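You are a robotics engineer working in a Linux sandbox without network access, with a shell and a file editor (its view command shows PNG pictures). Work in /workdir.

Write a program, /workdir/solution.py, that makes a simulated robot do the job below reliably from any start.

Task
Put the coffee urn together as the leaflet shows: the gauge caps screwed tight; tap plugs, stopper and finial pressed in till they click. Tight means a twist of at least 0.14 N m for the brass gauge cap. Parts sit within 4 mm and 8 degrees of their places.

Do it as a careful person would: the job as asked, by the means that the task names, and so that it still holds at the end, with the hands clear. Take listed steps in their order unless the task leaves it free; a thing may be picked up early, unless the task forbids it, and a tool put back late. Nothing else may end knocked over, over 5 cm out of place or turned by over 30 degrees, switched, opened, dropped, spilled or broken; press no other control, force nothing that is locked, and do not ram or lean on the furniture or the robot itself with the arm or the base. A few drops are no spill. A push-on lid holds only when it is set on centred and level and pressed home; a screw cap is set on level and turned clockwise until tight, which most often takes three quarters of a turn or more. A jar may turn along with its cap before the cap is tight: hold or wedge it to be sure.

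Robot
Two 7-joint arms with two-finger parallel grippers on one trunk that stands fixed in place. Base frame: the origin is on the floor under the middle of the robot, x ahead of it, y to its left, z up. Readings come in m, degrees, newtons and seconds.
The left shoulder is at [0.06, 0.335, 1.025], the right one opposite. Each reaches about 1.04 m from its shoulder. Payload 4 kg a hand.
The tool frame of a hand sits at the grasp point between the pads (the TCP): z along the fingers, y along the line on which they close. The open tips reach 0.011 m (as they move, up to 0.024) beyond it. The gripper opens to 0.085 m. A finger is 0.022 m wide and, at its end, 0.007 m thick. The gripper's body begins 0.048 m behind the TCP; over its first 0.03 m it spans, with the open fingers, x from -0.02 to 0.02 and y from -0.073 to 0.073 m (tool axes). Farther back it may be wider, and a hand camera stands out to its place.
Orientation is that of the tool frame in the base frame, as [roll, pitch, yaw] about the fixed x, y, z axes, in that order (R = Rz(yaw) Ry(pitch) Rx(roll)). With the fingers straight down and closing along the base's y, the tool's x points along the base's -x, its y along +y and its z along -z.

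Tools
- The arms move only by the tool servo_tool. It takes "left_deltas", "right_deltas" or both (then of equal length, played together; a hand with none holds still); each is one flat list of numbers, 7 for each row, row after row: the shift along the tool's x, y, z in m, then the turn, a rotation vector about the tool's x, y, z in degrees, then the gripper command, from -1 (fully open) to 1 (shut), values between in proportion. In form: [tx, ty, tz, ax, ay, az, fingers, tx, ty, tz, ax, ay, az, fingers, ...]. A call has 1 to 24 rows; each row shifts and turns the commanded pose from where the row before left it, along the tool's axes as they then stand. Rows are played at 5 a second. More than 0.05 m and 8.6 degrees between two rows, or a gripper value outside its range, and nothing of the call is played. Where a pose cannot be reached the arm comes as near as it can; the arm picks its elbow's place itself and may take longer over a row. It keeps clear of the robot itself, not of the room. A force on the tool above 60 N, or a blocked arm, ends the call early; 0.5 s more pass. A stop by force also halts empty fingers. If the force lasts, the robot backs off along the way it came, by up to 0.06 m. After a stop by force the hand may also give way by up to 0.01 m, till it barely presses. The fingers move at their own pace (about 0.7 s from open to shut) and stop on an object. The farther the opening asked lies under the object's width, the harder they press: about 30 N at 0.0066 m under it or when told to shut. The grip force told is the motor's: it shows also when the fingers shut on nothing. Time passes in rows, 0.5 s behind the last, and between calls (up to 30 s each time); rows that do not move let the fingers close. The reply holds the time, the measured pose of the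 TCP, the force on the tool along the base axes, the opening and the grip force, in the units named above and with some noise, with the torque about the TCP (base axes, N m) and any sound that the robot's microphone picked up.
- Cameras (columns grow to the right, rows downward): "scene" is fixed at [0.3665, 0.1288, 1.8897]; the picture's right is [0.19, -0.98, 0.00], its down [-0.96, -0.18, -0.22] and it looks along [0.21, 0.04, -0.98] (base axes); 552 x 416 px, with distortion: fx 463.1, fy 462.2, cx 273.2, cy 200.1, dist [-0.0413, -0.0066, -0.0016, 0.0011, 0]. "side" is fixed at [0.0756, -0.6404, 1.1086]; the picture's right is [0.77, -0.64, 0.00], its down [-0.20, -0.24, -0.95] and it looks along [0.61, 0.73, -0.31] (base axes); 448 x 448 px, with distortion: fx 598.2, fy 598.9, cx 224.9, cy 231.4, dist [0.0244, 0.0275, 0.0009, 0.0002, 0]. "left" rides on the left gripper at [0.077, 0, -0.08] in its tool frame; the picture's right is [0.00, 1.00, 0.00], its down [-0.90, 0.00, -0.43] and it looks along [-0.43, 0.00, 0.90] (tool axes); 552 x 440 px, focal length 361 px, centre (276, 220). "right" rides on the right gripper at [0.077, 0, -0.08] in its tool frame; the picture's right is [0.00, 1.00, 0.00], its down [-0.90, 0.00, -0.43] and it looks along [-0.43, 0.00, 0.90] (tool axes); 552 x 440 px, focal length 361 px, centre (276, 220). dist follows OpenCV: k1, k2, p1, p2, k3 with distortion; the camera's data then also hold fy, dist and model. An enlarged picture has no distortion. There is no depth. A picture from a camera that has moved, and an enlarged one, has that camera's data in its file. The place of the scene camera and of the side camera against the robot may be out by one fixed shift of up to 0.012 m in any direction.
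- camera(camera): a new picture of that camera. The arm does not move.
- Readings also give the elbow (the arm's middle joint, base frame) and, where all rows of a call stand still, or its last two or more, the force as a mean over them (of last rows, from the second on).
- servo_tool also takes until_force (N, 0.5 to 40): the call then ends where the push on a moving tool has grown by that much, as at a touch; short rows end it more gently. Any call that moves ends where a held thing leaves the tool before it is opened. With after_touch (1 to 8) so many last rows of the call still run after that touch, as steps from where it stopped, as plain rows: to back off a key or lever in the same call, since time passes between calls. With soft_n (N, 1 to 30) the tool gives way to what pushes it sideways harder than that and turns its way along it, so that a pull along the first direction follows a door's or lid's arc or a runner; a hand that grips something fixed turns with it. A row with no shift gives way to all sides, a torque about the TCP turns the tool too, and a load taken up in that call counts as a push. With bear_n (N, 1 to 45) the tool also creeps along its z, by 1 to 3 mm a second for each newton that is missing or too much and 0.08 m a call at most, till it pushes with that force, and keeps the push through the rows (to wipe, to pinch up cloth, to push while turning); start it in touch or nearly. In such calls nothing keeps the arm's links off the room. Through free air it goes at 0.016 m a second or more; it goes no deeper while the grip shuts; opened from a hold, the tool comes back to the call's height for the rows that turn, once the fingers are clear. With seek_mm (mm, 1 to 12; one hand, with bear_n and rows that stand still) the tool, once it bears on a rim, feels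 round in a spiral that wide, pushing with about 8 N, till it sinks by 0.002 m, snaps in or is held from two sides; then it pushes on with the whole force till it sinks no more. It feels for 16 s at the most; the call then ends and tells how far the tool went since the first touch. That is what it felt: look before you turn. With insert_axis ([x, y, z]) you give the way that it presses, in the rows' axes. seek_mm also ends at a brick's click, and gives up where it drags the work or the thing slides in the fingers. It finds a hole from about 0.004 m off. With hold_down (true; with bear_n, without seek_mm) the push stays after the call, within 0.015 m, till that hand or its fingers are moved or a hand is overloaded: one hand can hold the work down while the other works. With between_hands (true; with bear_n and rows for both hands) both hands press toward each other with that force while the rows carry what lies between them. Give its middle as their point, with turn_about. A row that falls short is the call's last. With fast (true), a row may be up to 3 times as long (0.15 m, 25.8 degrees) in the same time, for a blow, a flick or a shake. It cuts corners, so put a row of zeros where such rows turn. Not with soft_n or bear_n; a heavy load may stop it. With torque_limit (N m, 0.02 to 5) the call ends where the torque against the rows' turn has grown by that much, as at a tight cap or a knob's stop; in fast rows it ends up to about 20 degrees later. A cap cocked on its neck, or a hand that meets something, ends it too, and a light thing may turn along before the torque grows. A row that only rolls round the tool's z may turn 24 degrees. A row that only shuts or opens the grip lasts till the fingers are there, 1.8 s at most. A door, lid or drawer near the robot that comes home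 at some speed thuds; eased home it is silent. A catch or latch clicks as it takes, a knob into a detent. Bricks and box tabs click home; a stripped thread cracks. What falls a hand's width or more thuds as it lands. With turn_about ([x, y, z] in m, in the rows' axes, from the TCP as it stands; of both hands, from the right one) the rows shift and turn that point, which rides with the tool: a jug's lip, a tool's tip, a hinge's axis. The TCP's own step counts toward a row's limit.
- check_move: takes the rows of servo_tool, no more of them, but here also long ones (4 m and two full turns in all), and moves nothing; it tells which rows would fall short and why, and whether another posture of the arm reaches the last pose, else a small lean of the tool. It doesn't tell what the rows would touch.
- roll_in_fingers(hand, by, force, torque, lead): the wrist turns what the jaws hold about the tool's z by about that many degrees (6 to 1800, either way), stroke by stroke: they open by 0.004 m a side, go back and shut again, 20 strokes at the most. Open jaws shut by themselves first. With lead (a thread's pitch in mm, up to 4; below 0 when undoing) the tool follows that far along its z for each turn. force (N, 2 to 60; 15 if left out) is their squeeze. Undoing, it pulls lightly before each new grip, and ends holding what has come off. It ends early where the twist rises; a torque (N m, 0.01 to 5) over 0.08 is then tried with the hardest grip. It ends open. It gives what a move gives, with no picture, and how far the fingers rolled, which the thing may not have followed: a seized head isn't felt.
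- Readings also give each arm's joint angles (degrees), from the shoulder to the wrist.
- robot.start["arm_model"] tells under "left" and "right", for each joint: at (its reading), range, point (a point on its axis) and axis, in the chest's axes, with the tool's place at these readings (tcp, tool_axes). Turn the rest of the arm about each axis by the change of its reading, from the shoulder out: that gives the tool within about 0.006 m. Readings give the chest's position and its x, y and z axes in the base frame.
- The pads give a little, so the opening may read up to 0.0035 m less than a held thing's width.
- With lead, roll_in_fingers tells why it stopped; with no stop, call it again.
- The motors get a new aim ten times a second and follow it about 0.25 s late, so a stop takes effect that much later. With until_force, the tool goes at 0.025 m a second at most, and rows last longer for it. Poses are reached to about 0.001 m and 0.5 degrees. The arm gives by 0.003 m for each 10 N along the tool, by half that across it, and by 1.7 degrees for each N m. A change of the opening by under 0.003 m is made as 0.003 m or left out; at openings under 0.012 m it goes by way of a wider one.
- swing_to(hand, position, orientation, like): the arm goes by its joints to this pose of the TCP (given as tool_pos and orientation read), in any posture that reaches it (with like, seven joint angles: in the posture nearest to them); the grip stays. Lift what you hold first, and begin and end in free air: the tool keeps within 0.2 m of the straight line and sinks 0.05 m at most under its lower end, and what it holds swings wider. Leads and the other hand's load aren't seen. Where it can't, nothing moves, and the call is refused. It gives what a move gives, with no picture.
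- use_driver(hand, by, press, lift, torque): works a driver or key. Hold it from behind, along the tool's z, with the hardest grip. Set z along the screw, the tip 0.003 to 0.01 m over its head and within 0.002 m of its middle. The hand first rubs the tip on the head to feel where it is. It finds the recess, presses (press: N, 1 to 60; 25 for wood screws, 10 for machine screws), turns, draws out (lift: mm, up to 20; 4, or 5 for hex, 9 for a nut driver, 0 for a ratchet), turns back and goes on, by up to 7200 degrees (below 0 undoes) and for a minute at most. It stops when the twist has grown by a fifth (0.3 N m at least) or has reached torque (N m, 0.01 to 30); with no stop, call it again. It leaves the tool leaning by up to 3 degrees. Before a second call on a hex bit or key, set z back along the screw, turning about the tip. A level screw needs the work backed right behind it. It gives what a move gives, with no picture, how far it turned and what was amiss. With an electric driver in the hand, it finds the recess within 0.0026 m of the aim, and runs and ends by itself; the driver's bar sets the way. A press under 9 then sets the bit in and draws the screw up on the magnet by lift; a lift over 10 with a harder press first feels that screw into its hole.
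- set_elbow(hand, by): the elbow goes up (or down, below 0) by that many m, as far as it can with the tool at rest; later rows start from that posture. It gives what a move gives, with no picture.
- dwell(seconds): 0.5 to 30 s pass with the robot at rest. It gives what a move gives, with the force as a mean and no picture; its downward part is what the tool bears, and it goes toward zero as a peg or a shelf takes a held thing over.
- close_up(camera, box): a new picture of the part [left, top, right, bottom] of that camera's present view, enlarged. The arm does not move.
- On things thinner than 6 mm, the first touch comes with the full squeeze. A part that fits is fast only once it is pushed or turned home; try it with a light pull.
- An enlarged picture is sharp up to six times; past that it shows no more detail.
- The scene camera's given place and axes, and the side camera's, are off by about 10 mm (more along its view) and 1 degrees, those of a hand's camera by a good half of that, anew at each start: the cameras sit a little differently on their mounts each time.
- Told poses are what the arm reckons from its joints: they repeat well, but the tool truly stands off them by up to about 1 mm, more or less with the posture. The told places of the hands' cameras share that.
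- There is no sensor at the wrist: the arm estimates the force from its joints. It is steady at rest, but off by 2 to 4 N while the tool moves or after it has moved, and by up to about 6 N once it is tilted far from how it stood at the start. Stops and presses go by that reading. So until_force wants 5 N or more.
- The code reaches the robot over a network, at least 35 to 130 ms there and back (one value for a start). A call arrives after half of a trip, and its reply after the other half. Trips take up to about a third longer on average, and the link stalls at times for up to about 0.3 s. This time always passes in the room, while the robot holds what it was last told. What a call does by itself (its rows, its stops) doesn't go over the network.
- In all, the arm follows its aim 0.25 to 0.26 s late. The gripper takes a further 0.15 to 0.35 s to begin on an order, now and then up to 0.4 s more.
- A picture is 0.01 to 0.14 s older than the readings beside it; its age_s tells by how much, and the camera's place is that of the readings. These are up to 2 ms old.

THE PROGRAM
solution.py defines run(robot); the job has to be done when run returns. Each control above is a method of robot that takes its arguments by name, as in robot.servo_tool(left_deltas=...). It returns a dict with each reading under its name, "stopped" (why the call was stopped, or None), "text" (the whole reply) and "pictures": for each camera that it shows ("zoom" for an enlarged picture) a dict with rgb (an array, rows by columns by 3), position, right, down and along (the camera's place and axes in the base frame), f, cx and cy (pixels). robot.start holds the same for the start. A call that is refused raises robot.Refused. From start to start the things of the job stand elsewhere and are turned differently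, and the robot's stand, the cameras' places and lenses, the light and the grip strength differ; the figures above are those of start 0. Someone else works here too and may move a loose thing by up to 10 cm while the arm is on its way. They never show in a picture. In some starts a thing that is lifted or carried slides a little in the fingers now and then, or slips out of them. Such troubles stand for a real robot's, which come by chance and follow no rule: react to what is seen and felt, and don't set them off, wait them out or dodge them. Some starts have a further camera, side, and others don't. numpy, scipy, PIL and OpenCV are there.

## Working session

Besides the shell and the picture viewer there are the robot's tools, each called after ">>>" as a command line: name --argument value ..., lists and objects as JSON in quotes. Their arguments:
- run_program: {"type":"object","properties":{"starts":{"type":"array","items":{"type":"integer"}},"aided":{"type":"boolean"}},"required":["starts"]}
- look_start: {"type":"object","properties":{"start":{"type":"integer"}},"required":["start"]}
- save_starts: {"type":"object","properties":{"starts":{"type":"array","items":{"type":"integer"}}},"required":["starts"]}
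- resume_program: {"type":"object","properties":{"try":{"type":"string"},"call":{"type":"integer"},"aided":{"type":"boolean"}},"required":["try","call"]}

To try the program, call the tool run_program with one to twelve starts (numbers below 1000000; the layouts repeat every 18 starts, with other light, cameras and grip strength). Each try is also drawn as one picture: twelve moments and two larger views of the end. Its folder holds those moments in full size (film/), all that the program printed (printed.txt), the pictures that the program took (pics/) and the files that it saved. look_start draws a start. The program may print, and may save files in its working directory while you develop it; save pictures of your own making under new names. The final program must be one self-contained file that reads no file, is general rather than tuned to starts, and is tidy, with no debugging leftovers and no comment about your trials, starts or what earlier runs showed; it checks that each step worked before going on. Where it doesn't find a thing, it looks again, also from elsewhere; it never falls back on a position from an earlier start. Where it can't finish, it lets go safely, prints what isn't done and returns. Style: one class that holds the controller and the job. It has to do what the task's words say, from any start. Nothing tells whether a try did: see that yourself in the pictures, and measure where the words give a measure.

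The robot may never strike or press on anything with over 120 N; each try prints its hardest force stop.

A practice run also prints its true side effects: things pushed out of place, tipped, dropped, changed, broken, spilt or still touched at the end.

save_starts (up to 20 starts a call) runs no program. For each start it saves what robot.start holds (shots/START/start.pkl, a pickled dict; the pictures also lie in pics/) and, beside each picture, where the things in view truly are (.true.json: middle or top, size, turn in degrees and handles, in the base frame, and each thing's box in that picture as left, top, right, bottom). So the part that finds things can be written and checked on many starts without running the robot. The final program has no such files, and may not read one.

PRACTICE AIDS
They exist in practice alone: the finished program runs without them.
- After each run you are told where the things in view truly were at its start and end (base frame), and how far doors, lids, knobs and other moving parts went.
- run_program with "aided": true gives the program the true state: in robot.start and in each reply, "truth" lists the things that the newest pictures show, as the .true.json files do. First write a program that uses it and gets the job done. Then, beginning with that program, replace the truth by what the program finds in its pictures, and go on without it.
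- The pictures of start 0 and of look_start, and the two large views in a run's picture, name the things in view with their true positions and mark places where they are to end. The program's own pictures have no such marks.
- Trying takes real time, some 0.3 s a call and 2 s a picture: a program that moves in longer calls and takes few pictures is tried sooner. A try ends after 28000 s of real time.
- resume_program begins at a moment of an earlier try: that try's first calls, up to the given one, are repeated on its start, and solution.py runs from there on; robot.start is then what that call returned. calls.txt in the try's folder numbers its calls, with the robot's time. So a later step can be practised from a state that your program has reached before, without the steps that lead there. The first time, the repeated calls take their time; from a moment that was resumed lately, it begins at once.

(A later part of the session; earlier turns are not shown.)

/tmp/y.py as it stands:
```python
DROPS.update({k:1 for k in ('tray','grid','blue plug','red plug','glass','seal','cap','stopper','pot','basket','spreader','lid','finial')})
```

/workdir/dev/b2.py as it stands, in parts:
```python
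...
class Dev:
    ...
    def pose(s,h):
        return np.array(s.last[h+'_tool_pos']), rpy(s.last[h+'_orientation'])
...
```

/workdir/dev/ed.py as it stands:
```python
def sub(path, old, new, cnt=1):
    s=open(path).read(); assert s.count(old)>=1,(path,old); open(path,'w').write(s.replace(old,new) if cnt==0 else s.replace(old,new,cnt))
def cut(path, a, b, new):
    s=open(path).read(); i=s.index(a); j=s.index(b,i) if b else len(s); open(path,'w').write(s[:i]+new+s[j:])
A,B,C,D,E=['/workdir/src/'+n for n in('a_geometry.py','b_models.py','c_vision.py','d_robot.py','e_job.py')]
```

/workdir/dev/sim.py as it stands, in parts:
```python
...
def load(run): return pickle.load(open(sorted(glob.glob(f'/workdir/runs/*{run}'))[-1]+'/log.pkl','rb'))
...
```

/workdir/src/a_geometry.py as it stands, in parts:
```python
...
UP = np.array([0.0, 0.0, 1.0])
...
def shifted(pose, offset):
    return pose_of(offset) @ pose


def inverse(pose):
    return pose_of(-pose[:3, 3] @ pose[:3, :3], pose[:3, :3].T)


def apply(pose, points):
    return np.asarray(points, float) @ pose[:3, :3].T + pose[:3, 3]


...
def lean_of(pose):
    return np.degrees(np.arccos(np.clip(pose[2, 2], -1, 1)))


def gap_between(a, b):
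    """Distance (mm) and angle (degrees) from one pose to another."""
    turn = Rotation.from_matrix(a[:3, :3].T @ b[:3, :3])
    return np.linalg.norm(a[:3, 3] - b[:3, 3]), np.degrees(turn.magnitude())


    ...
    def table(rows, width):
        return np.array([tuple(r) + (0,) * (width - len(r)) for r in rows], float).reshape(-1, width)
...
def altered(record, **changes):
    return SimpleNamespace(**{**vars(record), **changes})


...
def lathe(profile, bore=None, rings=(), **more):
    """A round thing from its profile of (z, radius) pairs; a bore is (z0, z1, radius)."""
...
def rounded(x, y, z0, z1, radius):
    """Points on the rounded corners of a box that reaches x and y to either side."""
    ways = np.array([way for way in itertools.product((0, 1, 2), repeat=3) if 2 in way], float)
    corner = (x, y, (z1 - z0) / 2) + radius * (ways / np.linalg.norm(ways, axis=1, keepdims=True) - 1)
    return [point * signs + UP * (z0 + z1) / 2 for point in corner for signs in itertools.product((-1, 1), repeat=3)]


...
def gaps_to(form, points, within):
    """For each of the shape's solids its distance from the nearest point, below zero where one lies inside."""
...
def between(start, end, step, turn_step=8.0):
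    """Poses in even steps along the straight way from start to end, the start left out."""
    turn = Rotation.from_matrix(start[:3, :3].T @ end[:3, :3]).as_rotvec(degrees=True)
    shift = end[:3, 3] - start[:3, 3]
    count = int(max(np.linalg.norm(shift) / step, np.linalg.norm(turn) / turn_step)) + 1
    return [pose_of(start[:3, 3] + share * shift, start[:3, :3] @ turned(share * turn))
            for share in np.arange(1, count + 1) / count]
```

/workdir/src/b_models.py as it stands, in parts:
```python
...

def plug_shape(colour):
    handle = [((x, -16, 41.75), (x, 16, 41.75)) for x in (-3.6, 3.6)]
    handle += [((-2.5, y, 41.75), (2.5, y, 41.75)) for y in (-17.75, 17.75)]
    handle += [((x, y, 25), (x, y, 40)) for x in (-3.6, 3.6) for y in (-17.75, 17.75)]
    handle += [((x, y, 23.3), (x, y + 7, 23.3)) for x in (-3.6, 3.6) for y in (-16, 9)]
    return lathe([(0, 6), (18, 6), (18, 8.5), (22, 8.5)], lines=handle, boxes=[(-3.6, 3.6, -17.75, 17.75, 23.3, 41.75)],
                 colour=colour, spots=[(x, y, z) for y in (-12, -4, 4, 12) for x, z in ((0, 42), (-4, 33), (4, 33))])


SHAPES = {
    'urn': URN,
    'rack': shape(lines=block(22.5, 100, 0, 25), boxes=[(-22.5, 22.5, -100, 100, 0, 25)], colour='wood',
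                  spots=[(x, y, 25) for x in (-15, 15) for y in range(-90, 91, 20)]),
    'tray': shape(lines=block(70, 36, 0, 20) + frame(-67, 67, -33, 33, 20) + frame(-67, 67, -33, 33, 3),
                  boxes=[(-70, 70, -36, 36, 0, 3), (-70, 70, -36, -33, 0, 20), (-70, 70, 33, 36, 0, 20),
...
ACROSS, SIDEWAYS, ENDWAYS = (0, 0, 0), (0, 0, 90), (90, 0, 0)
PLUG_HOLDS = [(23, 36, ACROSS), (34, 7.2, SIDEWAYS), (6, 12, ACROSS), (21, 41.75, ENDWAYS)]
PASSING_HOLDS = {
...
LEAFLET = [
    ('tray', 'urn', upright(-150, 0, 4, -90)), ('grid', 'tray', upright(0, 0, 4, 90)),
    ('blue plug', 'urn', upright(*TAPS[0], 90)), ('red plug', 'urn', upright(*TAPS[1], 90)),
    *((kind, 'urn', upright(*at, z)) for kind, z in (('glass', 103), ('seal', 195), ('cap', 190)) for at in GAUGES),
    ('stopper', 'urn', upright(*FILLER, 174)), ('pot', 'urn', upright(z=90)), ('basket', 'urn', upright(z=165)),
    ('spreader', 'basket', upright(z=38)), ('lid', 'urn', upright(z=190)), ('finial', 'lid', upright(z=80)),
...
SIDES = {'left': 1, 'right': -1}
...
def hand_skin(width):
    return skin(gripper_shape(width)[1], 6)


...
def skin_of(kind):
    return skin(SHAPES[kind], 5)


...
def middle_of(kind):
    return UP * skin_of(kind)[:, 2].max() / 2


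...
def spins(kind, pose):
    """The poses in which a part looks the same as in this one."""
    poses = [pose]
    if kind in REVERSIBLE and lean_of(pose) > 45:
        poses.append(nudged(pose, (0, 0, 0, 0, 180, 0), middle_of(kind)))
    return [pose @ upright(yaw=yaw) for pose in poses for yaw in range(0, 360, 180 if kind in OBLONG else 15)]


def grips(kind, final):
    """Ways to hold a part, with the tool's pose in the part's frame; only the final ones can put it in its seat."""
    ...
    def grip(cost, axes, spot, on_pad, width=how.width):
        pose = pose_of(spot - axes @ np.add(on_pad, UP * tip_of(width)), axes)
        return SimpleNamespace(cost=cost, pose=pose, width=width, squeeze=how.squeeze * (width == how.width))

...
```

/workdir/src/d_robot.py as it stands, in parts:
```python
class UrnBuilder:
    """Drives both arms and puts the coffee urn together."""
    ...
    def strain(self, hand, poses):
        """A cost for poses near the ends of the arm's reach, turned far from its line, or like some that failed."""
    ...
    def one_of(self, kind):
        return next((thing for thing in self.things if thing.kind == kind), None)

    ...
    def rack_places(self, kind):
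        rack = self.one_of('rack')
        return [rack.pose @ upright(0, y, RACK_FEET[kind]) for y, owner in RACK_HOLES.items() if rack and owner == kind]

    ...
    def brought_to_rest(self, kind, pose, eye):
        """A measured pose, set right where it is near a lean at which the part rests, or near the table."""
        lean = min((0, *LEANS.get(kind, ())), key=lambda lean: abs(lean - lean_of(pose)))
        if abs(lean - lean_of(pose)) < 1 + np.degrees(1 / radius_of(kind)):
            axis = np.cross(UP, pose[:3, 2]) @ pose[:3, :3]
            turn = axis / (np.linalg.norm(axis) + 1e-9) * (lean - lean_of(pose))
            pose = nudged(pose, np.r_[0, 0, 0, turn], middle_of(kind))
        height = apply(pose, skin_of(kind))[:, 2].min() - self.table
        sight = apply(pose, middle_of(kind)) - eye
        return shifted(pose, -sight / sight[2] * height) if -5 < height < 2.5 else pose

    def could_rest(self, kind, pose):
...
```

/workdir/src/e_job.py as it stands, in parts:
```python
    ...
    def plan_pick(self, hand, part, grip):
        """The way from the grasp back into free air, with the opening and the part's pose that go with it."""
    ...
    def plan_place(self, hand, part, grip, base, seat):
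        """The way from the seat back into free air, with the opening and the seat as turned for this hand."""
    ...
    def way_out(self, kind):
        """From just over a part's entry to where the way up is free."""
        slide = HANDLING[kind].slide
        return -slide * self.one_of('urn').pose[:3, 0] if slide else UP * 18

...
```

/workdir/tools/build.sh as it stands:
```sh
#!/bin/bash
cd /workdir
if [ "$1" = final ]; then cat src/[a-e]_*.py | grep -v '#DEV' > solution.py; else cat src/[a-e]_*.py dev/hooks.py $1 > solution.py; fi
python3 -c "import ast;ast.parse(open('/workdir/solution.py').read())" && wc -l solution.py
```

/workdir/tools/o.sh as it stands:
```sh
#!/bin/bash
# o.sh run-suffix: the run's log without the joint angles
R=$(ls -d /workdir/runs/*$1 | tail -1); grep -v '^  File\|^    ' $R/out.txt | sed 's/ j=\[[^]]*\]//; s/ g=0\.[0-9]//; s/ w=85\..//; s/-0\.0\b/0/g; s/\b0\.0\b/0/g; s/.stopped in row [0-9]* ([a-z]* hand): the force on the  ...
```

```bash
cd /workdir; cat > /tmp/e.py <<'E'
exec(open('/workdir/dev/ed.py').read())
cut(B,"def plug_shape(colour):","SHAPES = {",'''def plug_shape(colour):
    return lathe([(0, 6), (18, 6), (18, 8.5), (22, 8.5)], hull=rounded(5.2, 17.6, 22.7, 41.6, 1.9),
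                 boxes=[(-4.6, 4.6, -17, 17, 23.3, 41.2)], colour=colour,
                 spots=[(x, y, z) for y in (-12, -4, 4, 12) for x, z in ((0, 42), (-5.2, 33), (5.2, 33))])


''')
sub(B,"(34, 7.2, SIDEWAYS), (6, 12, ACROSS), (21, 41.75, ENDWAYS)]","(34, 11.2, SIDEWAYS), (6, 12, ACROSS), (21, 42, ENDWAYS)]")
sub(D,"""        height = apply(pose, skin_of(kind))[:, 2].min() - self.table
        sight = apply(pose, middle_of(kind)) - eye
        return shifted(pose, -sight / sight[2] * height) if -5 < height < 2.5 else pose
""","""        holes = [place for place in self.rack_places(kind) if gap_between(place, pose)[0] < 12 and lean_of(pose) < 20]
        height = apply(pose, skin_of(kind))[:, 2].min() - (holes[0][2, 3] if holes else self.table)
        sight = apply(pose, middle_of(kind)) - eye
        return shifted(pose, -sight / sight[2] * height) if -5 < height < 2.5 or holes and height < 2.5 else pose
""")
sub(D,"or near the table.","or near its floor.")
E
python3 /tmp/e.py; tools/o.sh 049_start113 | sed -n 167,200p | cut -c1-180;  python3 tools/s.py 049_start113 049_start115 | cut -c1-250
```

```text
#200 t=356 r [652.8 -297.0 1054.4] e[0.2 -0.1 -0.5][0.3 0.3 0.1] F[-1.2 0.9 -0.5] w=84.8  p76 p77
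   examined red plug [570.4 67.6 825.7] 167.51 (0.05 0.03) True | true-est [45.6 -358.6 -77.6] tilt 168
#204 t=363 r [724.1 -146.4 1080.8] e[0.7 0.6 -0.2][-0.5 -0.1 0.1] F[1.1 0.7 1.5] w=84.8  p78 p79
   lead red plug [615.9 -289.7 747.8] 0.38 | true-est [0.1 -1.4 0] tilt 0
#208 t=375 r [652.0 -296.9 1054.4] e[-0.6 0 -0.5][0 0.1 -0.1] F[-1.4 -0.6 -0.2] w=84.8  p80 p81
   examined red plug [615.1 -290.3 748.0] 0.00 (0.36 0.41) True | true-est [0.9 -0.7 -0.1] tilt 0
   pick red plug right 2.36 43 -11.03 135.00
#212 t=381 r [604.0 -287.7 825.6] e[0.2 0.4 0.4][0.1 -0.1 0] F[0.5 0.6 -0.4] w=42.9  p82
   before [0.7 -0.9 0] 0.39 | true-est [0.3 0.2 -0.1] tilt 0
#214 t=382 r [604.8 -289.7 810.0] e[0.5 -0.1 -0.2][0 -0.2 -0.1] F[-1.0 0.1 -1.2] w=42.9 
#215 t=385 r [604.0 -288.8 775.0] e[-0.3 0.8 -0.2][-0.1 0.2 0.3] F[0.8 1.0 1.1] w=42.9 
#216 t=386 r [603.9 -288.8 775.0]  F[0.6 1.1 1.4] w=36.4 g=36.9 
#217 t=388 r [604.0 -289.9 825.3] e[-0.3 -0.3 0.1][0 0.2 -0.2] F[0.7 0.7 -1.1] w=36.4 g=36.9  p83
   grip 0.49 | true-est [0 -0.2 -0.4] tilt 0
   place 1.26 0.00
#220 t=392 r [554.9 69.3 898.2] e[-0.3 -0.5 -0.2][0.3 0 0.2] F[1.2 1.4 0.2] w=36.4 g=36.9  p84
   grip 0.36 | true-est [0 -0.1 -0.4] tilt 0
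   base urn [0.1 0.8 0.4] 0.02 0.66
#222 t=394 r [555.3 71.2 882.5] e[-0.2 0.6 0.6][-0.2 -0.4 -0.1] F[-0.4 1.4 0] w=36.4 g=36.4  p85
   grip 0.29 | true-est [0.5 0.6 0.3] tilt 1
#224 t=395 r [556.0 70.4 879.7] e[0.5 -0.2 -0.2][0 0.3 -0.2] F[-0.7 1.1 -0.1] w=36.4 g=36.6 
#225 t=397 r [554.8 70.2 872.4] e[-0.7 -0.4 4.5][0.2 -0.5 0.3] F[0.5 1.4 0] w=36.4 g=36.7 [STOP]
   height 14.53 | true-est [0 0 0.4] tilt 0
#226 t=400 rbear [554.4 70.1 863.3]  F[0.6 1.7 -0.6] w=36.4 g=36.7 ['the right tool went since the first touch: [-0.0001,0,-0.0065]','stopped in row 2 (right hand): it sank and bea
#227 t=401 r [554.6 70.2 863.2] e[0.2 0.1 6.8][0 -0.4 0.1] F[0.3 0.9 -0.8] w=36.4 g=36.9 [STOP]
   height 5.33 | true-est [0.2 0.1 -0.4] tilt 0
#228 t=403 r [555.0 70.3 857.8] e[0.6 0.2 27.9][0 -0.7 -0.2] F[-0.7 0.7 0.2] w=36.4 g=36.7 ['heard: snap',STOP]
#229 t=404 r [554.6 70.3 856.9]  F[-0.6 0.8 -1.1] w=42.9 
#230 t=406 r [554.5 70.2 899.3] e[-0.1 -0.1 0.4][0.1 0 0.1] F[0.6 1.2 0] w=42.9  p86
#232 t=408 r [444.9 69.9 914.7] e[0.4 0.8 0.4][0 0.3 -0.2] F[0.9 1.6 -0.1] w=42.9  p87
   seated red plug [0.3 0.4 -1.0] 0.43 0.56 | true-est [-0.7 -0.5 1.0] tilt 1 at [-150.0 -40.0 111.0] z [90.0 132.0] yaw -92.0
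#235 t=412 r [571.1 -162.6 1108.4] e[-1.1 -0.6 0.2][0.1 -0.4 0.1] F[0.6 0.5 -0.3]  p88
   pick glass right 7.85 25 20.53 145.00
#238 t=415 r [633.2 -141.8 893.8] e[-0.6 0.1 -1.4][0 0.1 -0.1] F[-0.1 1.3 0] w=25.2  p89
049_start113
p24 tray l c11 T0 b0.74 g0.67 B0.71 g0.67 g0.70t2 h1.7 B0.70 S[-150.6 0.5 4.3] 0.74
p32 grid l c14 T50 b0.72 g0.85 <slid [-0.3 0.1 2.2] 0.58> g0.87 B0.76 g0.55 h1.6
p39 blue plug r c2 T45 b0.35 g0.51 g0.39 B0.64 g0.37 B0.63 h5.6 *snap S[-0.2 0.5 -1.0] 0.42 0.52
p67 red plug r c56 T0 <! lean 0.00 final False w 7.20 world 0.00> b0.46[1.8 3.1 6.6] !! Trying again: the fingers did not get round the red plug.
p73 red plug r c60 T0 <! lean 0.00 final False w 7.20 world 0.00> b0.46[-2.4 -3.6 6.6] !! Trying again: the fingers did not get round the red plug.
p82 red plug r c2 T45 b0.39 g0.49 g0.36 B0.66 g0.29 h14.5 SEEK h5.3 *snap S[0.3 0.4 -1.0] 0.43 0.56
p89 glass r c8 T35 b0.52 g0.63 g0.65 B0.68 g0.71 B0.69 h-0.1 S[-0.4 0.1 1.0] 0.53 0.26
p96 glass r c8 T35 b0.46 g0.61 g0.61 B0.59 g0.62 B0.62 h-0.0 S[-1.1 -0.2 1.0] 0.46 0.30
p103 seal r c11 T30 b0.78 !! Trying again: the fingers did not get round the seal.
p110 seal r c11 T22 b0.79 g0.66 g0.58 B0.73 g0.62 B0.73 h0.0 S[0.7 0.5 -1.0] 0.74 0.77
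p120 seal r c10 T22 b0.81 g0.66 g0.49 B0.63 g0.47 B0.62 h0.0[-0.2 -0.8 -2.6] S[0.4 -1.0 -1.0] 0.70 0.77
p127 cap r c1 T25 b0.70 g0.63 g0.57 B0.70 g0.56 B0.71 h-0.3 S[0.3 1.1 0.1] 0.68 0.68 B0.74 r920.0 r144.0
p135 cap r c2 T25 b0.58 g0.62 g0.64 B0.66 g0.60 B0.66 h0.8 S[0.2 -0.2 2.0] 0.68 0.65[0.1 0.7 -2.4] B0.75 r920.0 r143.0
p143 stopper r c11 T40 b0.60 g0.56 g0.55 B0.72 g0.49 B0.71 h1.4 *snap S[-0.2 0 -0.1] 0.62 0.67
p150 pot l c4 T30 b0.64 g0.53t2 g0.54[-1.0 0 2.5] g0.55 h86.7[-1.4 -1.3 3.2]t2 SEEK h-0.9[-1.8 -0.2 2.4] S[-1.1 -0.1 -1.3] 0.61 0.65
p157 basket l c1 T30 b0.77 g0.65t2 g0.65 g0.64 h-0.7 S[0.5 0.2 -1.1] 0.78 0.74
p164 spreader l c8 T20 b0.58 g0.66 g0.69 B0.73 g0.75 B0.67 h0.7 S[0.3 0.3 1.1] 0.55 0.72
p171 lid r c1 T35 b0.48 g0.58 g0.63 g0.61 h3.6 SEEK h-1.2 S[0 -0.3 -0.4] 0.64 0.68
p178 finial r c1 T35 b0.72 g0.62 g0.59 B0.62 g0.61 B0.61 h2.0 *snap S[0.6 1.4 1.0] 0.83 0.56 !! The coffee urn is put together.
049_start115
p29 tray l c11 T0 b0.72 g0.63 B0.67 g0.69 g0.75 h-0.0 B0.68 S[-151.7 -0.5 4.5] 0.72
p36 grid l c13 T50 b0.72 g0.92 g0.90 B0.75 g0.54 h1.6
p42 blue plug r c6 T45 b0.46 g0.55 g0.35 B0.66 g0.34 B0.59 h14.6 SEEK h5.2 *snap S[0.3 0.2 -1.0] 0.41 0.37
p49 red plug r c1 T45 b0.36 g0.46 g0.28 B0.66 g0.22 h5.0 *snap S[0.6 0.2 -1.0] 0.42 0.48
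p56 glass r c8 T35 b0.63 g0.66 g0.74 B0.68 g0.74 B0.69 h0.0 S[-0.8 -0.2 -1.0] 0.57 0.30
p63 glass r c8 T35 b0.64 g0.58 g0.55 B0.64 g0.54 B0.66 h0.1 S[0.1 0 1.0] 0.57 0.29
p70 seal r c11 T30 b0.78 g0.66 g0.63 B0.70 g0.67 B0.71 h0.0t2 S[0.5 0 -0.9] 0.80 0.76
p77 seal r c10 T22 b0.80 <#246 the held thing left the tool> g0.69 g0.62 B0.71 g0.57 B0.70 h0.0 S[0.3 0 0] 0.75 0.77
p84 cap r c2 T25 b0.70 g0.64 g0.68 B0.73 g0.70 B0.72 h0.4 S[0.1 0 0.1] 0.72 0.68 B0.80 r920.0 r143.0
p92 cap r c1 T25 b0.73 g0.68 g0.61 B0.68 g0.66 B0.71 h0.6 S[0.3 0 1.1] 0.72 0.64 B0.80 r920.0 r143.0
p100 stopper r c11 T40 b0.61 g0.56 g0.50 B0.73 g0.47 B0.73 h0.9 *snap S[0.1 0.3 -0.3] 0.60 0.61
p107 pot l c4 T30 b0.70 g0.65 g0.62 g0.62 h-0.8 S[0.6 -0.3 -0.1] 0.69 0.65
p114 basket l c1 T30 b0.78 g0.68 g0.72 g0.70 h-0.6 S[0.3 0 -0.3] 0.73 0.75
p121 spreader l c8 T20 b0.42 g0.60 g0.73 B0.71 g0.75 B0.60 h1.2 S[-0.5 0.6 0] 0.52 0.64
p128 lid r c1 T35 b0.53 g0.58 g0.64 g0.63 h-0.1 S[-0.1 0.4 -0.2] 0.67 0.66
p135 finial r c2 T35 b0.79 g0.65 g0.66 B0.64 g0.68 B0.68 h2.1 *snap S[0.9 0.6 0.1] 0.84 0.65 !! The coffee urn is put together.
```

```bash
cd /workdir; free -g | head -2; echo "DROPS.update({k:1 for k in HANDLING}); DROPS['glass']=2; CAP[0]=2700" > /tmp/y.py; cat dev/drop.py /tmp/y.py > /tmp/x.py; tools/build.sh /tmp/x.py
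```

```text
               total        used        free      shared  buff/cache   available
Mem:               3           0           3           0           0           3
1833 solution.py
```

>>> run_program --starts '[116,117,118]' --aided true

```text
start 116: the program ran to its end; ended at 2150 s after 1175 calls; force stops 0; side effects: urn grid on the floor; urn stopper on the floor; picture: runs/050_start116/film.png
truly, at the start (base frame, m): inner coffee pot middle [0.823, 0.293, 0.78], turned -86.0 degrees; brass filter basket middle [0.755, 0.476, 0.75], turned -88.0 degrees; water spreader middle [0.562, 0.452, 0.733], turned -114.0 degrees; domed urn lid middle [0.835, -0.16, 0.765], turned -78.0 degrees; urn drip tray middle [0.546, 0.305, 0.73], turned -85.0 degrees; black drip grid middle [0.693, 0.281, 0.734], turned -101.0 degrees; gauge glass middle [0.626, -0.119, 0.777], turned -87.0 degrees; orange gauge seal middle [0.51, -0.063, 0.724], turned -103.0 degrees; gauge glass middle [0.629, -0.166, 0.777], turned -87.0 degrees; orange gauge seal middle [0.596, -0.05, 0.724], turned -78.0 degrees; brass finial middle [0.726, -0.046, 0.738], turned -88.0 degrees; brass gauge cap middle [0.673, -0.045, 0.734], turned -116.0 degrees; blue tap plug middle [0.631, -0.216, 0.748], turned -87.0 degrees; brass gauge cap middle [0.534, -0.138, 0.734], turned -62.0 degrees; red tap plug middle [0.635, -0.272, 0.748], turned -87.0 degrees; black filler stopper middle [0.519, -0.238, 0.734], turned -110.0 degrees
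truly, at the end (base frame, m): inner coffee pot middle [0.823, 0.293, 0.78], turned -86.0 degrees; brass filter basket middle [0.755, 0.476, 0.75], turned -88.0 degrees; water spreader middle [0.562, 0.452, 0.733], turned -114.0 degrees; domed urn lid middle [0.835, -0.16, 0.765], turned -78.0 degrees; urn drip tray middle [0.566, 0.11, 0.734], turned -90.0 degrees; black drip grid middle [0.173, 0.474, 0.014], turned 60.0 degrees; gauge glass middle [0.623, 0.069, 0.875], turned 100.0 degrees; orange gauge seal middle [0.623, 0.07, 0.919], turned -165.0 degrees; gauge glass middle [0.623, 0.15, 0.875], turned 124.0 degrees; orange gauge seal middle [0.623, 0.15, 0.919], turned -99.0 degrees; brass finial middle [0.726, -0.046, 0.738], turned -88.0 degrees; brass gauge cap middle [0.623, 0.15, 0.924], turned -70.0 degrees; blue tap plug middle [0.567, 0.15, 0.831], turned -89.0 degrees; brass gauge cap middle [0.623, 0.07, 0.924], turned 44.0 degrees; red tap plug middle [0.71, -0.181, 0.729], turned 85.0 degrees; black filler stopper middle [0.103, -0.346, 0.015], turned -2.0 degrees
Trying again: there is no room to take the seal.
Trying again: there is no room to take the seal.
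Trying again: the seal has to be taken anew.
Trying again: the right hand did not get where it should: the held thing left the tool.
Trying again: the cap has slipped out of the fingers.
Trying again: the right hand did not get where it should: the held thing left the tool.
Trying again: the stopper has slipped out of the fingers.
Trying again: there is no room to take the stopper.
Trying again: the stopper is not where it was.
Traceback (most recent call last):
KeyboardInterrupt: time cap
spent {'servo_tool': (467, 368), 'swing_to': (17, 26), 'check_move': (197, 140), 'camera': (237, 120), 'close_up': (257, 187)} 2701 cpu 1697

start 117: the program ran to its end; ended at 1951 s after 1284 calls; force stops 0; side effects: urn stopper on the floor; picture: runs/050_start117/film.png
truly, at the start (base frame, m): inner coffee pot middle [0.892, 0.181, 0.78], turned -109.0 degrees; brass filter basket middle [0.739, 0.495, 0.75], turned -88.0 degrees; water spreader middle [0.598, 0.432, 0.733], turned -101.0 degrees; domed urn lid middle [0.754, -0.252, 0.765], turned -92.0 degrees; urn drip tray middle [0.549, 0.292, 0.73], turned -88.0 degrees; black drip grid middle [0.722, 0.32, 0.734], turned -65.0 degrees; gauge glass middle [0.621, -0.101, 0.777], turned -93.0 degrees; orange gauge seal middle [0.552, -0.04, 0.724], turned -90.0 degrees; gauge glass middle [0.618, -0.147, 0.777], turned -93.0 degrees; orange gauge seal middle [0.653, -0.045, 0.724], turned -109.0 degrees; brass finial middle [0.833, -0.039, 0.738], turned -72.0 degrees; brass gauge cap middle [0.598, -0.04, 0.734], turned -74.0 degrees; blue tap plug middle [0.615, -0.197, 0.748], turned -93.0 degrees; brass gauge cap middle [0.533, -0.178, 0.734], turned -64.0 degrees; red tap plug middle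 [0.612, -0.253, 0.748], turned -93.0 degrees; black filler stopper middle [0.571, -0.315, 0.734], turned -85.0 degrees
truly, at the end (base frame, m): inner coffee pot middle [0.718, 0.11, 0.87], turned -134.0 degrees; brass filter basket middle [0.718, 0.108, 0.915], turned -111.0 degrees; water spreader middle [0.718, 0.108, 0.936], turned -127.0 degrees; domed urn lid middle [0.718, 0.109, 0.955], turned -62.0 degrees; urn drip tray middle [0.566, 0.109, 0.734], turned -90.0 degrees; black drip grid middle [0.567, 0.109, 0.742], turned -90.0 degrees; gauge glass middle [0.623, 0.149, 0.875], turned -67.0 degrees; orange gauge seal middle [0.623, 0.07, 0.919], turned -59.0 degrees; gauge glass middle [0.623, 0.07, 0.875], turned 1.0 degrees; orange gauge seal middle [0.623, 0.15, 0.919], turned -92.0 degrees; brass finial middle [0.718, 0.109, 1.009], turned 153.0 degrees; brass gauge cap middle [0.623, 0.15, 0.924], turned -74.0 degrees; blue tap plug middle [0.567, 0.15, 0.831], turned -90.0 degrees; brass gauge cap middle [0.623, 0.07, 0.924], turned 42.0 degrees; red tap plug middle [0.567, 0.07, 0.831], turned -90.0 degrees; black filler stopper middle [0.03, -0.236, 0.014], turned 118.0 degrees
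TRUE black filler stopper [0.03, -0.236, 0.014] 90 118.0
Trying again: the pot has slipped out of the fingers.
Trying again: the left hand did not get where it should: the held thing left the tool.
Trying again: the basket has slipped out of the fingers.
Trying again: the left hand did not get where it should: the held thing left the tool.
Trying again: the spreader has slipped out of the fingers.
Trying again: the right hand did not get where it should: the held thing left the tool.
Trying again: the lid has slipped out of the fingers.
Trying again: the right hand did not get where it should: the held thing left the tool.
Trying again: the finial has slipped out of the fingers.
The coffee urn is put together.
spent {'servo_tool': (518, 498), 'swing_to': (20, 28), 'check_move': (203, 99), 'camera': (281, 125), 'close_up': (262, 143)} 1766 cpu 724

start 118: the program ran to its end; ended at 2798 s after 1603 calls; force stops 0; side effects: urn tap1 on the floor; urn stopper on the floor; picture: runs/050_start118/film.png
truly, at the start (base frame, m): inner coffee pot middle [0.772, 0.288, 0.78], turned -89.0 degrees; brass filter basket middle [0.717, 0.455, 0.75], turned -104.0 degrees; water spreader middle [0.571, 0.436, 0.733], turned -111.0 degrees; domed urn lid middle [0.875, -0.152, 0.765], turned -76.0 degrees; urn drip tray middle [0.549, 0.293, 0.73], turned -90.0 degrees; black drip grid middle [0.645, 0.294, 0.734], turned -84.0 degrees; gauge glass middle [0.611, -0.095, 0.777], turned -77.0 degrees; orange gauge seal middle [0.567, -0.032, 0.724], turned -79.0 degrees; gauge glass middle [0.621, -0.141, 0.777], turned -77.0 degrees; orange gauge seal middle [0.635, -0.031, 0.724], turned -83.0 degrees; brass finial middle [0.705, -0.051, 0.738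], turned -66.0 degrees; brass gauge cap middle [0.515, -0.166, 0.734], turned -85.0 degrees; blue tap plug middle [0.632, -0.19, 0.748], turned -77.0 degrees; brass gauge cap middle [0.521, -0.234, 0.734], turned -92.0 degrees; red tap plug middle [0.644, -0.244, 0.748], turned -77.0 degrees; black filler stopper middle [0.673, -0.309, 0.734], turned -116.0 degrees
truly, at the end (base frame, m): inner coffee pot middle [0.716, 0.11, 0.87], turned 171.0 degrees; brass filter basket middle [0.716, 0.11, 0.915], turned -118.0 degrees; water spreader middle [0.716, 0.109, 0.936], turned -146.0 degrees; domed urn lid middle [0.717, 0.11, 0.955], turned -59.0 degrees; urn drip tray middle [0.566, 0.11, 0.734], turned 90.0 degrees; black drip grid middle [0.601, 0.29, 0.734], turned -130.0 degrees; gauge glass middle [0.623, 0.07, 0.875], turned 42.0 degrees; orange gauge seal middle [0.623, 0.07, 0.919], turned -32.0 degrees; gauge glass middle [0.623, 0.15, 0.875], turned -60.0 degrees; orange gauge seal middle [0.623, 0.15, 0.919], turned -60.0 degrees; brass finial middle [0.717, 0.11, 1.009], turned -104.0 degrees; brass gauge cap middle [0.623, 0.07, 0.924], turned 53.0 degrees; blue tap plug middle [0.567, 0.15, 0.831], turned -91.0 degrees; brass gauge cap middle [0.623, 0.15, 0.924], turned -86.0 degrees; red tap plug middle [0.38, 0.072, 0.009], turned 169.0 degrees; black filler stopper middle [0.663, -0.756, 0.015], turned -130.0 degrees
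Trying again: the pot is not where it was.
Trying again: the left hand did not get where it should: the held thing left the tool.
Trying again: the basket has slipped out of the fingers.
Trying again: the spreader has slipped out of the fingers.
Trying again: the right hand did not get where it should: the held thing left the tool.
Trying again: the lid has slipped out of the fingers.
Trying again: the right hand did not get where it should: the held thing left the tool.
Trying again: the finial has slipped out of the fingers.
The coffee urn is put together.
Traceback (most recent call last):
KeyboardInterrupt: time cap
spent {'swing_to': (21, 26), 'servo_tool': (591, 462), 'check_move': (269, 176), 'camera': (339, 183), 'close_up': (383, 298)} 2701 cpu 1392
```

```bash
cd /workdir; for r in 116 117 118; do echo == $r; grep 'forced drop\|Trying\|GAVE\|TRUE\|   pick\|set down\|^   ! lean' runs/050_start$r/out.txt | grep -v 'did not get where\|has slipped' | sed 's/Trying again: /!! /; s/^ *//' | cut -c1-110 | awk '{printf "%s%s", (/forced drop/?"\n":" | "), $0}'; echo; done
```

```text
== 116
 | pick tray left 10.19 23 -85.09 180.00
! forced drop tray [509.0 300.7 792.1] | pick tray left 10.20 23 -85.16 180.00 | pick grid left 14.60 24 -10.99 130.00
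! forced drop grid [473.3 108.7 983.8] | GAVE UP grid the grid is nowhere to be seen | TRUE black drip grid [0.173, 0.474, 0.014] 0 60.0 | pick blue plug right 4.14 43 3.32 135.00
! forced drop blue plug [567.1 83.5 949.6] | pick blue plug left 225.21 49 -67.79 90.00 | ! lean 98.86 final False w 42 world 9.12 | ! set down 102.00 11.72 | true-est [-0.1 -0.4 0.3] tilt 3 | !! the blue plug has to be taken anew. | pick blue plug left 56.78 43 -98.83 90.00 | ! lean 102.00 final True w 36 world 12.01 | pick red plug right 1.60 43 3.54 135.00
! forced drop red plug [553.9 69.4 899.5] | pick red plug right 162.47 43 44.84 75.00 | ! lean 81.64 final False w 36 world 23.66 | ! set down 102.00 2.86 | true-est [-1.4 1.0 0.3] tilt 3 | !! the red plug has to be taken anew. | pick red plug right 46.52 43 -6.38 180.00 | ! lean 10.45 final False w 36 world 10.45 | !! the red plug is not where it was. | pick red plug right 143.25 43 -172.65 75.00 | ! lean 102.00 final False w 36 world 3.39 | ! set down 102.00 3.31 | true-est [0.6 0.0 0.3] tilt 3 | !! the red plug has to be taken anew. | pick red plug right 147.56 43 -175.12 60.00 | ! lean 112.72 final False w 36 world 7.98 | ! set down 102.00 17.90 | true-est [3.6 1.0 0.3] tilt 3 | !! the red plug has to be taken anew. | pick red plug right 142.52 43 178.60 75.00 | ! lean 102.00 final False w 36 world 3.01 | ! set down 102.00 2.80 | true-est [-0.4 1.0 0.3] tilt 3 | !! the red plug has to be taken anew. | pick red plug right 142.30 43 178.97 75.00 | ! lean 102.00 final False w 36 world 3.01 | ! set down 102.00 2.80 | true-est [-0.4 -1.0 0.3] tilt 3 | !! the red plug has to be taken anew. | pick red plug right 142.97 43 171.95 75.00 | ! lean 102.00 final False w 36 world 3.20 | ! set down 102.00 2.92 | true-est [-0.4 0.0 0.3] tilt 3 | !! the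 red plug has to be taken anew. | pick red plug right 142.87 43 -177.41 75.00 | ! lean 102.00 final False w 36 world 3.16 | ! set down 102.00 2.90 | true-est [-0.4 0.0 0.3] tilt 3 | !! the red plug has to be taken anew. | pick red plug right 145.61 43 167.34 75.00 | ! lean 106.29 final False w 36 world 2.95 | ! set down 102.00 3.21 | true-est [0.6 -2.0 0.3] tilt 3 | !! the red plug has to be taken anew. | pick red plug right 146.28 43 -171.89 60.00 | ! lean 102.00 final False w 36 world 18.07 | GAVE UP red plug the red plug is not where it was | TRUE red tap plug [0.71, -0.181, 0.729] 99 85.0 | pick glass right 7.85 25 18.23 145.00
! forced drop glass [621.8 -27.5 1069.5] | pick glass right 7.85 25 18.23 145.00
! forced drop glass [620.4 -87.6 1070.1] | pick glass right 63.93 25 -29.84 120.00 | ! lean 80.63 final False w 12 world 22.23 | ! set down 0.00 60.06 | true-est [1.0 0.0 0.5] tilt 0 | !! the glass has to be taken anew. | pick glass left 71.84 25 -4.47 90.00 | ! lean 90.00 final True w 12 world 7.33 | !! the fingers did not get round the glass. | pick glass right 75.13 19 12.29 90.00 | ! lean 92.12 final True w 12 world 7.65 | pick glass right 7.89 25 14.98 145.00 | pick seal right 11.46 31.70 30.00 150.00
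! forced drop seal [617.3 147.5 977.0] | pick seal right 11.46 31.70 30.00 150.00 | !! the seal got stuck on the end of the glass. | ! set down 0.00 29.65 | true-est [1.0 -1.0 -0.5] tilt 0 | !! the seal has to be taken anew. | pick seal right 11.50 31.70 15.84 150.00 | !! there is no room to take the seal. | !! there is no room to take the seal. | !! there is no room to take the seal. | pick seal right 138.87 31.70 -89.76 135.00 | ! lean 90.00 final False w 18.70 world 45.00 | ! set down 90.00 44.70 | true-est [1.0 -1.0 -0.3] tilt 0 | !! the seal has to be taken anew. | pick seal right 59.06 31.70 89.89 90.00 | ! lean 90.00 final True w 18.70 world 6.88 | pick cap right 1.03 40.60 30.00 155.00
! forced drop cap [549.3 -77.2 998.4] | pick cap right 1.51 40.60 0.00 155.00 | pick cap right 14.76 40.60 9.00 135.00 | ! lean 90.00 final True w 27.60 world 45.00 | pick stopper right 11.24 42.60 60.00 140.00
! forced drop stopper [514.4 -246.8 972.8] | !! there is no room to take the stopper. | pick stopper left 63.36 42.60 0.05 90.00 | ! lean 59.71 final True w 29.60 world 30.37 | !! the stopper is not where it was.
== 117
 | pick tray left 10.47 23 -88.31 180.00
! forced drop tray [532.2 246.7 925.0] | pick tray left 10.39 23 -88.12 180.00 | pick grid left 15.39 24 25.28 130.00
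! forced drop grid [656.6 268.0 984.2] | pick grid left 15.41 24 25.54 130.00 | pick blue plug right 4.68 43 -3.56 135.00
! forced drop blue plug [580.6 -23.9 949.6] | pick blue plug right 59.61 43 -38.89 90.00 | ! lean 102.00 final True w 36 world 12.03 | pick red plug right 2.63 43 -3.44 135.00
! forced drop red plug [600.0 -253.1 825.2] | pick red plug right 2.26 43 -7.77 135.00 | pick glass right 7.86 25 26.56 145.00
! forced drop glass [617.8 -10.5 1070.4] | pick glass right 7.89 25 11.56 145.00
! forced drop glass [612.2 -149.3 1041.1] | pick glass right 8.76 25 26.56 145.00 | pick glass right 12.16 25 -48.35 145.00 | pick seal right 11.10 31.70 30.00 150.00
! forced drop seal [582.8 53.1 970.0] | pick seal right 11.19 31.70 30.00 158.00 | pick seal right 10.32 31.70 1.68 158.00 | pick cap right 1.04 40.60 15.00 155.00
! forced drop cap [602.3 81.9 997.2] | pick cap right 1.36 40.60 45.00 155.00 | pick cap left 41.55 40.60 -136.38 90.00 | ! lean 90.00 final True w 27.60 world 0.02 | !! the cap does not go into its seat. | ! set down 90.00 0.52 | true-est [-1.0 0.0 0.2] tilt 0 | !! the cap has to be taken anew. | pick cap left 138.04 40.60 95.65 45.00 | ! lean 126.93 final False w 27.60 world 8.52 | ! set down 90.00 44.81 | true-est [2.0 1.0 0.2] tilt 0 | !! the cap has to be taken anew. | pick cap left 47.61 40.60 0.25 90.00 | ! lean 90.00 final True w 27.60 world 0.00 | pick stopper right 10.14 42.60 -30.00 140.00
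! forced drop stopper [563.7 -308.9 886.1] | !! there is no room to take the stopper. | GAVE UP stopper the stopper is nowhere to be seen | TRUE black filler stopper [0.03, -0.236, 0.014] 90 118.0 | pick pot left 5.98 22 0.00 140.00
! forced drop pot [879.2 233.7 891.1] | pick pot left 5.98 22 -0.02 140.00 | pick basket left 1.12 20.50 15.00 150.00
! forced drop basket [728.5 347.9 1036.4] | pick basket left 1.12 20.50 0.00 150.00 | pick spreader left 7.72 31 15.00 160.00
! forced drop spreader [598.1 432.6 995.3] | pick spreader left 7.71 31 14.67 160.00 | pick lid right 1.33 37.60 0.00 145.00
! forced drop lid [745.5 -251.5 1049.6] | pick lid right 1.33 37.60 0.00 145.00 | pick finial right 1.30 37.50 15.00 145.00
! forced drop finial [712.2 106.9 1059.1] | pick finial left 51.80 37.50 122.14 135.00 | ! lean 63.86 final True w 24.50 world 20.01
== 118
 | pick tray left 10.73 23 -90.01 180.00 | !! the tray is not where it was. | pick tray left 10.96 23 -90.06 180.00
! forced drop tray [573.8 160.8 976.7] | pick tray left 13.28 23 -16.75 180.00 | pick grid left 13.57 24 5.69 130.00 | !! there is no room to put the grid in as it is held. | ! set down 0.00 50.53 | true-est [1.0 0.0 0.2] tilt 0 | !! the grid has to be taken anew. | pick grid left 13.87 24 -40.27 130.00 | !! there is no room to put the grid in as it is held. | ! set down 0.00 51.10 | true-est [0.0 0.0 0.2] tilt 0 | !! the grid has to be taken anew. | pick grid left 13.88 24 -40.30 130.00 | !! there is no room to put the grid in as it is held.
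! forced drop grid [589.9 298.9 794.5] | pick grid left 13.80 24 -38.93 130.00 | pick grid left 13.81 24 -38.74 130.00 | !! there is no room to put the grid in as it is held. | ! set down 0.00 52.73 | true-est [2.0 2.0 0.2] tilt 0 | !! the grid has to be taken anew. | pick grid left 13.89 24 -40.23 130.00 | !! there is no room to put the grid in as it is held. | ! set down 0.00 49.87 | true-est [1.0 0.0 0.2] tilt 0 | GAVE UP grid the grid has to be taken anew | TRUE black drip grid [0.601, 0.29, 0.734] 0 -130.0 | pick blue plug right 4.28 43 12.57 135.00
! forced drop blue plug [601.7 -88.1 949.2] | pick blue plug right 3.45 43 14.65 135.00 | pick red plug right 1.41 43 12.60 135.00
! forced drop red plug [557.6 69.6 900.2] | GAVE UP red plug the red plug is nowhere to be seen | TRUE red tap plug [0.38, 0.072, 0.009] 99 169.0 | pick glass right 7.86 25 27.49 145.00
! forced drop glass [617.4 109.8 1069.5] | pick glass right 7.88 25 12.49 145.00
! forced drop glass [614.8 -141.9 894.3] | pick glass right 8.91 25 27.49 145.00 | pick glass right 137.40 25 -76.17 105.00 | ! lean 90.00 final False w 12 world 15.07 | ! set down 90.00 15.01 | true-est [0.0 -3.0 0.5] tilt 0 | !! the glass has to be taken anew. | pick glass right 63.89 25 -70.75 120.00 | ! lean 90.00 final False w 12 world 30.05 | ! set down 0.00 59.88 | true-est [1.0 4.0 0.7] tilt 0 | !! the glass has to be taken anew. | pick glass right 7.86 25 15.00 145.00 | pick seal right 11.07 31.70 30.00 158.00
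! forced drop seal [621.8 148.8 979.2] | pick seal right 11.07 31.70 30.00 158.00 | pick seal right 60.24 31.70 50.73 90.00 | ! lean 90.00 final True w 18.70 world 4.49 | !! the seal got stuck on the end of the glass. | ! set down 90.00 0.26 | true-est [-4.0 -1.0 -5.1] tilt 90 | !! the seal has to be taken anew. | pick seal right 9.99 31.70 13.38 158.00 | pick cap right 1.84 40.60 15.00 155.00
! forced drop cap [575.3 21.3 980.3] | pick cap right 2.43 40.60 30.00 155.00 | pick cap right 10.67 40.60 -145.73 135.00 | ! lean 90.00 final True w 27.60 world 45.00 | pick stopper right 9.28 42.60 0.00 140.00
! forced drop stopper [668.0 -278.2 972.6] | GAVE UP stopper the stopper is nowhere to be seen | TRUE black filler stopper [0.663, -0.756, 0.015] 66 -130.0 | pick pot left 4.32 22 0.00 150.00
! forced drop pot [756.7 311.0 1090.0] | pick pot left 20.33 22 -94.30 140.00 | ! lean 99.89 final True w 5 world 61.03 | !! the pot is not where it was. | pick pot left 13.89 22 11.44 140.00 | ! lean 85.00 final True w 5 world 54.89 | pick basket left 1.00 20.50 0.00 150.00
! forced drop basket [696.2 138.6 1036.4] | pick basket left 1.23 20.50 0.00 150.00 | pick spreader left 7.71 31 15.00 160.00
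! forced drop spreader [567.7 435.9 795.4] | pick spreader left 7.71 31 14.45 160.00 | pick lid right 1.24 37.60 15.00 145.00
! forced drop lid [866.1 -154.8 949.7] | pick lid right 1.51 37.60 13.23 135.00 | pick finial right 1.27 37.50 30.00 145.00
! forced drop finial [698.6 -54.8 891.1] | pick finial right 59.49 37.50 5.08 90.00 | ! lean 95.74 final True w 24.50 world 12.08
```

```bash
cd /workdir; cat > dev/n2.py <<'E'
exec(open('/workdir/dev/sim.py').read())
def state(d):
    s=UrnBuilder.__new__(UrnBuilder); s.table=d['table']; s.held=None; s.awkward=[]; s.last_seen={}; s.fallen=set(); s.things=d['things']; return s
def why(s,pts,poses,part):
    out=[]
    P=np.vstack([apply(p,pts) for p in poses]); out.append(('table',round(P[:,2].min()-s.table,1)))
    for t in s.things:
        if t is not part:
            g=min(gaps_to(SHAPES[t.kind],apply(inverse(t.pose),P),5),default=9)
            if g<3: out.append((t.kind,round(g,1)))
    return out
if __name__=='__main__':
  L=load('050_start116')
  d=[d for d in L if any(t.kind=='red plug' and not t.seated and lean_of(t.pose)>100 and t.pose[1,3]<-100 for t in d['things'])][8]
  s=state(d); part=s.one_of('red plug'); print(part.pose.round(2))
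  for g in grips('red plug',True):
    for hand in SIDES:
        a=s.plan_pick(hand,part,g); b=s.plan_place(hand,part,g,s.one_of('urn'),LEAFLET[3][2])
        home=s.one_of('urn').pose@LEAFLET[3][2]@g.pose
        print(g.cost,hand,round(a.cost,1),round(b.cost,1),[why(s,hand_skin(43),[p@g.pose],part) for p in spins('red plug',part.pose) if (p@g.pose)[2,2]<-.4],s.strain(hand,[home]),why(s,hand_skin(43),[home],part))
E
python3 dev/n2.py; tools/o.sh 050_start118 | awk '/forced drop tray/{f=1} /set down/{if(f)exit} f' | cut -c1-170 | tail -32
```

```text
[[   0.21   -0.05    0.98  698.63]
 [  -0.03   -1.     -0.04 -229.64]
 [   0.98   -0.02   -0.21  733.43]
 [   0.      0.      0.      1.  ]]
0.0 left inf 0.6 [[('table', np.float64(-23.6)), ('lid', np.float64(-17.6))]] 0.6471351573135444 [('table', np.float64(114.6))]
0.0 right inf 1.3 [[('table', np.float64(-23.6)), ('lid', np.float64(-17.6))]] 1.2562034823432089 [('table', np.float64(114.6))]
40.0 left inf 0.7 [[('table', np.float64(-2.7))]] 0.6572585268273533 [('table', np.float64(69.6))]
40.0 right inf 1.3 [[('table', np.float64(-2.7))]] 1.2726864754337668 [('table', np.float64(69.6))]
43.0 left inf 2.1 [[('table', np.float64(-4.8)), ('lid', np.float64(0.9))]] 1.3756845304005267 [('table', np.float64(97.2))]
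43.0 right inf 1.3 [[('table', np.float64(-4.8)), ('lid', np.float64(0.9))]] 1.2707019902733485 [('table', np.float64(97.2))]
43.0 left inf 0.8 [[('table', np.float64(-0.1))]] 0.6634000549170199 [('table', np.float64(69.6))]
43.0 right inf 1.3 [[('table', np.float64(-0.1))]] 1.2827022509935893 [('table', np.float64(69.6))]
46.0 left inf 2.3 [[('table', np.float64(-2.4)), ('lid', np.float64(1.4))]] 1.519773128142901 [('table', np.float64(97.9))]
46.0 right inf 1.3 [[('table', np.float64(-2.4)), ('lid', np.float64(1.4))]] 1.2803602599899324 [('table', np.float64(97.9))]
46.0 left inf 0.9 [[('table', np.float64(2.7))]] 0.669855235458005 [('table', np.float64(69.6))]
46.0 right inf 1.3 [[('table', np.float64(2.7))]] 1.29320044688385 [('table', np.float64(69.6))]
49.0 left inf 2.4 [[('table', np.float64(0.1)), ('lid', np.float64(2.5))]] 1.6680959697530637 [('table', np.float64(98.6))]
49.0 right inf 1.3 [[('table', np.float64(0.1)), ('lid', np.float64(2.5))]] 1.2904800492336883 [('table', np.float64(98.6))]
   place 12.81 90.00
#153 t=383 l [602.8 112.9 1014.4] e[0.7 -0.5 -0.1][0.2 0.2 -0.3] F[0.3 2.9 0.7] w=2.9 g=34.1  p79
   base urn [-0.3 2.0 -0.3] -0.19 0.68
#156 t=388 l [451.6 109.9 768.1] e[-0.2 -1.1 -0.3][-0.3 -0.1 -0.2] F[-0.3 -0.5 0.2] w=2.9 g=34.0  p80
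   grip 0.60 | true-est [-0.4 -0.1 1.9] tilt 1
   slid [-0.1 -1.2 -2.3] 2.86
#158 t=390 l [447.2 112.9 773.9] e[-0.3 -0.3 0.7][0.1 0.1 0.3] F[-0.8 -1.1 -0.6] w=2.9 g=34.2 
#159 t=394 l [527.2 113.8 773.4] e[-0.3 0.9 0.2][0.1 0.1 0.3] F[0 -0.8 0.5] w=2.9 g=34.0  p81
   grip 0.69 | true-est [-0.8 -0.6 2.6] tilt 2
#161 t=397 l [527.3 112.9 770.8] e[0 -0.2 -0.4][0.3 -0.1 0] F[-0.4 -1.1 -0.4] w=2.9 g=34.4 
#162 t=398 l [528.0 112.7 758.5] e[0.7 -0.4 0.8][-0.3 -0.1 0] F[-0.6 -1.4 0.2] w=2.9 g=34.4 
   height -0.73 | true-est [-0.8 0 2.2] tilt 1
#163 t=399 l [531.4 112.2 758.4] e[-0.1 -0.5 -0.1][-0.1 0 -0.1] F[0.1 -1.7 0.4] w=2.9 g=34.3 
#164 t=400 l [531.6 112.3 758.6]  F[-0.1 -1.7 1.3] w=14.8 
#165 t=404 l [451.3 113.2 782.7] e[-0.3 0.6 0.1][-0.1 -0.1 0] F[-1.1 -0.6 1.5] w=14.8 
#167 t=407 l [603.1 113.8 1013.6] e[1.3 -0.5 -0.6][0.3 0.4 0.2] F[-1.4 1.6 2.0]  p82
   base urn [0.2 -0.5 -0.7] -0.10 0.65
   seated tray [-151.9 1.1 4.6] 0.69 | true-est [1.2 -2.1 0.6] tilt 0 at [-151.0 0 14.0] z [4.0 24.0] yaw 90.0
#170 t=411 l [580.6 383.0 1093.6] e[1.0 0.3 -0.6][-0.1 -0.1 -0.6] F[0.2 1.8 1.8]  p83
   pick grid left 13.57 24 5.69 130.00
#173 t=415 l [630.4 290.5 793.3] e[0.6 -1.0 -0.4][-0.2 0 0.1] F[-0.4 3.2 1.4] w=24.1  p84
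   before [1.8 0.4 0.2] 0.75 | true-est [-0.1 0.7 2.1] tilt 0
#175 t=416 l [631.1 292.3 778.9] e[-0.6 0.4 0][0.3 -0.1 0.3] F[-0.6 3.4 1.7] w=24.1 
#176 t=418 l [632.2 292.3 755.3] e[0.5 0.4 1.4][-0.2 -0.2 -0.2] F[-0.6 3.2 4.2] w=24.1 
#177 t=420 l [632.0 292.3 755.6]  F[-1.8 3.6 7.1] w=6.1 g=37.4 
#178 t=422 l [632.1 291.9 792.3] e[0.4 0 -1.6][0 0.2 -0.2] F[-0.5 2.7 1.3] w=6.1 g=37.6  p85
   grip 0.89 | true-est [-0.1 -0.2 0] tilt 0
   slid [0.2 0.1 2.1] 0.33
Trying again: there is no room to put the grid in as it is held. p86
#182 t=425 l [590.2 298.1 795.6] e[0.3 -0.6 0.7][0 -0.1 0.1] F[1.5 4.0 3.2] w=6.1 g=37.3 
#183 t=428 l [590.0 298.7 755.7] e[0.1 0 1.8][0 -0.1 0.2] F[1.9 4.2 7.1] w=6.1 g=37.3 
#184 t=430 l [590.1 298.9 755.8]  F[1.6 4.3 3.1] w=18.0 
```

```bash
cd /workdir; cat > dev/n3.py <<'E'
__name__='x'
exec(open('/workdir/dev/n2.py').read())
L=load('050_start118'); d=L[86]; s=state(d); part=s.one_of('grid'); s.held=part; tray=s.one_of('tray'); print(tray.pose.round(2)); print(part.in_hand.round(2), inverse(part.grip.pose).round(2))
for ih in (part.in_hand,inverse(part.grip.pose)):
  g=altered(part.grip,pose=inverse(ih)); print(s.plan_place('left',part,g,tray,LEAFLET[1][2]).cost)
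  for p in spins('grid',LEAFLET[1][2]):
    home=tray.pose@p@g.pose; up=shifted(home,UP*21); out=shifted(up,s.way_out('grid'))
    print(s.strain('left',[home,up,out]),why(s,hand_skin(18),[home],part),why(s,hand_skin(18),between(home,up,12),part),why(s,hand_skin(18),between(up,out,12),part))
E
python3 dev/n3.py | sed 's/np.float64//g'
```

```text
[[  0.    -1.    -0.   564.84]
 [  1.     0.    -0.   112.14]
 [  0.    -0.     1.   723.42]
 [  0.     0.     0.     1.  ]]
[[  0.64   0.     0.77 -18.68]
 [ -0.    -1.     0.    -0.05]
 [  0.77  -0.    -0.64  32.65]
 [  0.     0.     0.     1.  ]] [[  0.64   0.     0.77 -18.91]
 [  0.    -1.     0.     0.  ]
 [  0.77   0.    -0.64  33.46]
 [  0.     0.     0.     1.  ]]
inf
inf [('table', (19.0)), ('urn', (-8.5))] [('table', (29.5)), ('urn', (-8.5))] [('table', (39.9)), ('urn', (-8.5))]
inf [('table', (19.1))] [('table', (29.6)), ('urn', (2.4))] [('table', (40.0))]
12.796678185992821
inf [('table', (19.8)), ('urn', (-8.5))] [('table', (30.3)), ('urn', (-8.5))] [('table', (40.7)), ('urn', (-8.5))]
6.0220304240236056 [('table', (19.8))] [('table', (30.3)), ('urn', (1.8))] [('table', (40.7))]
```

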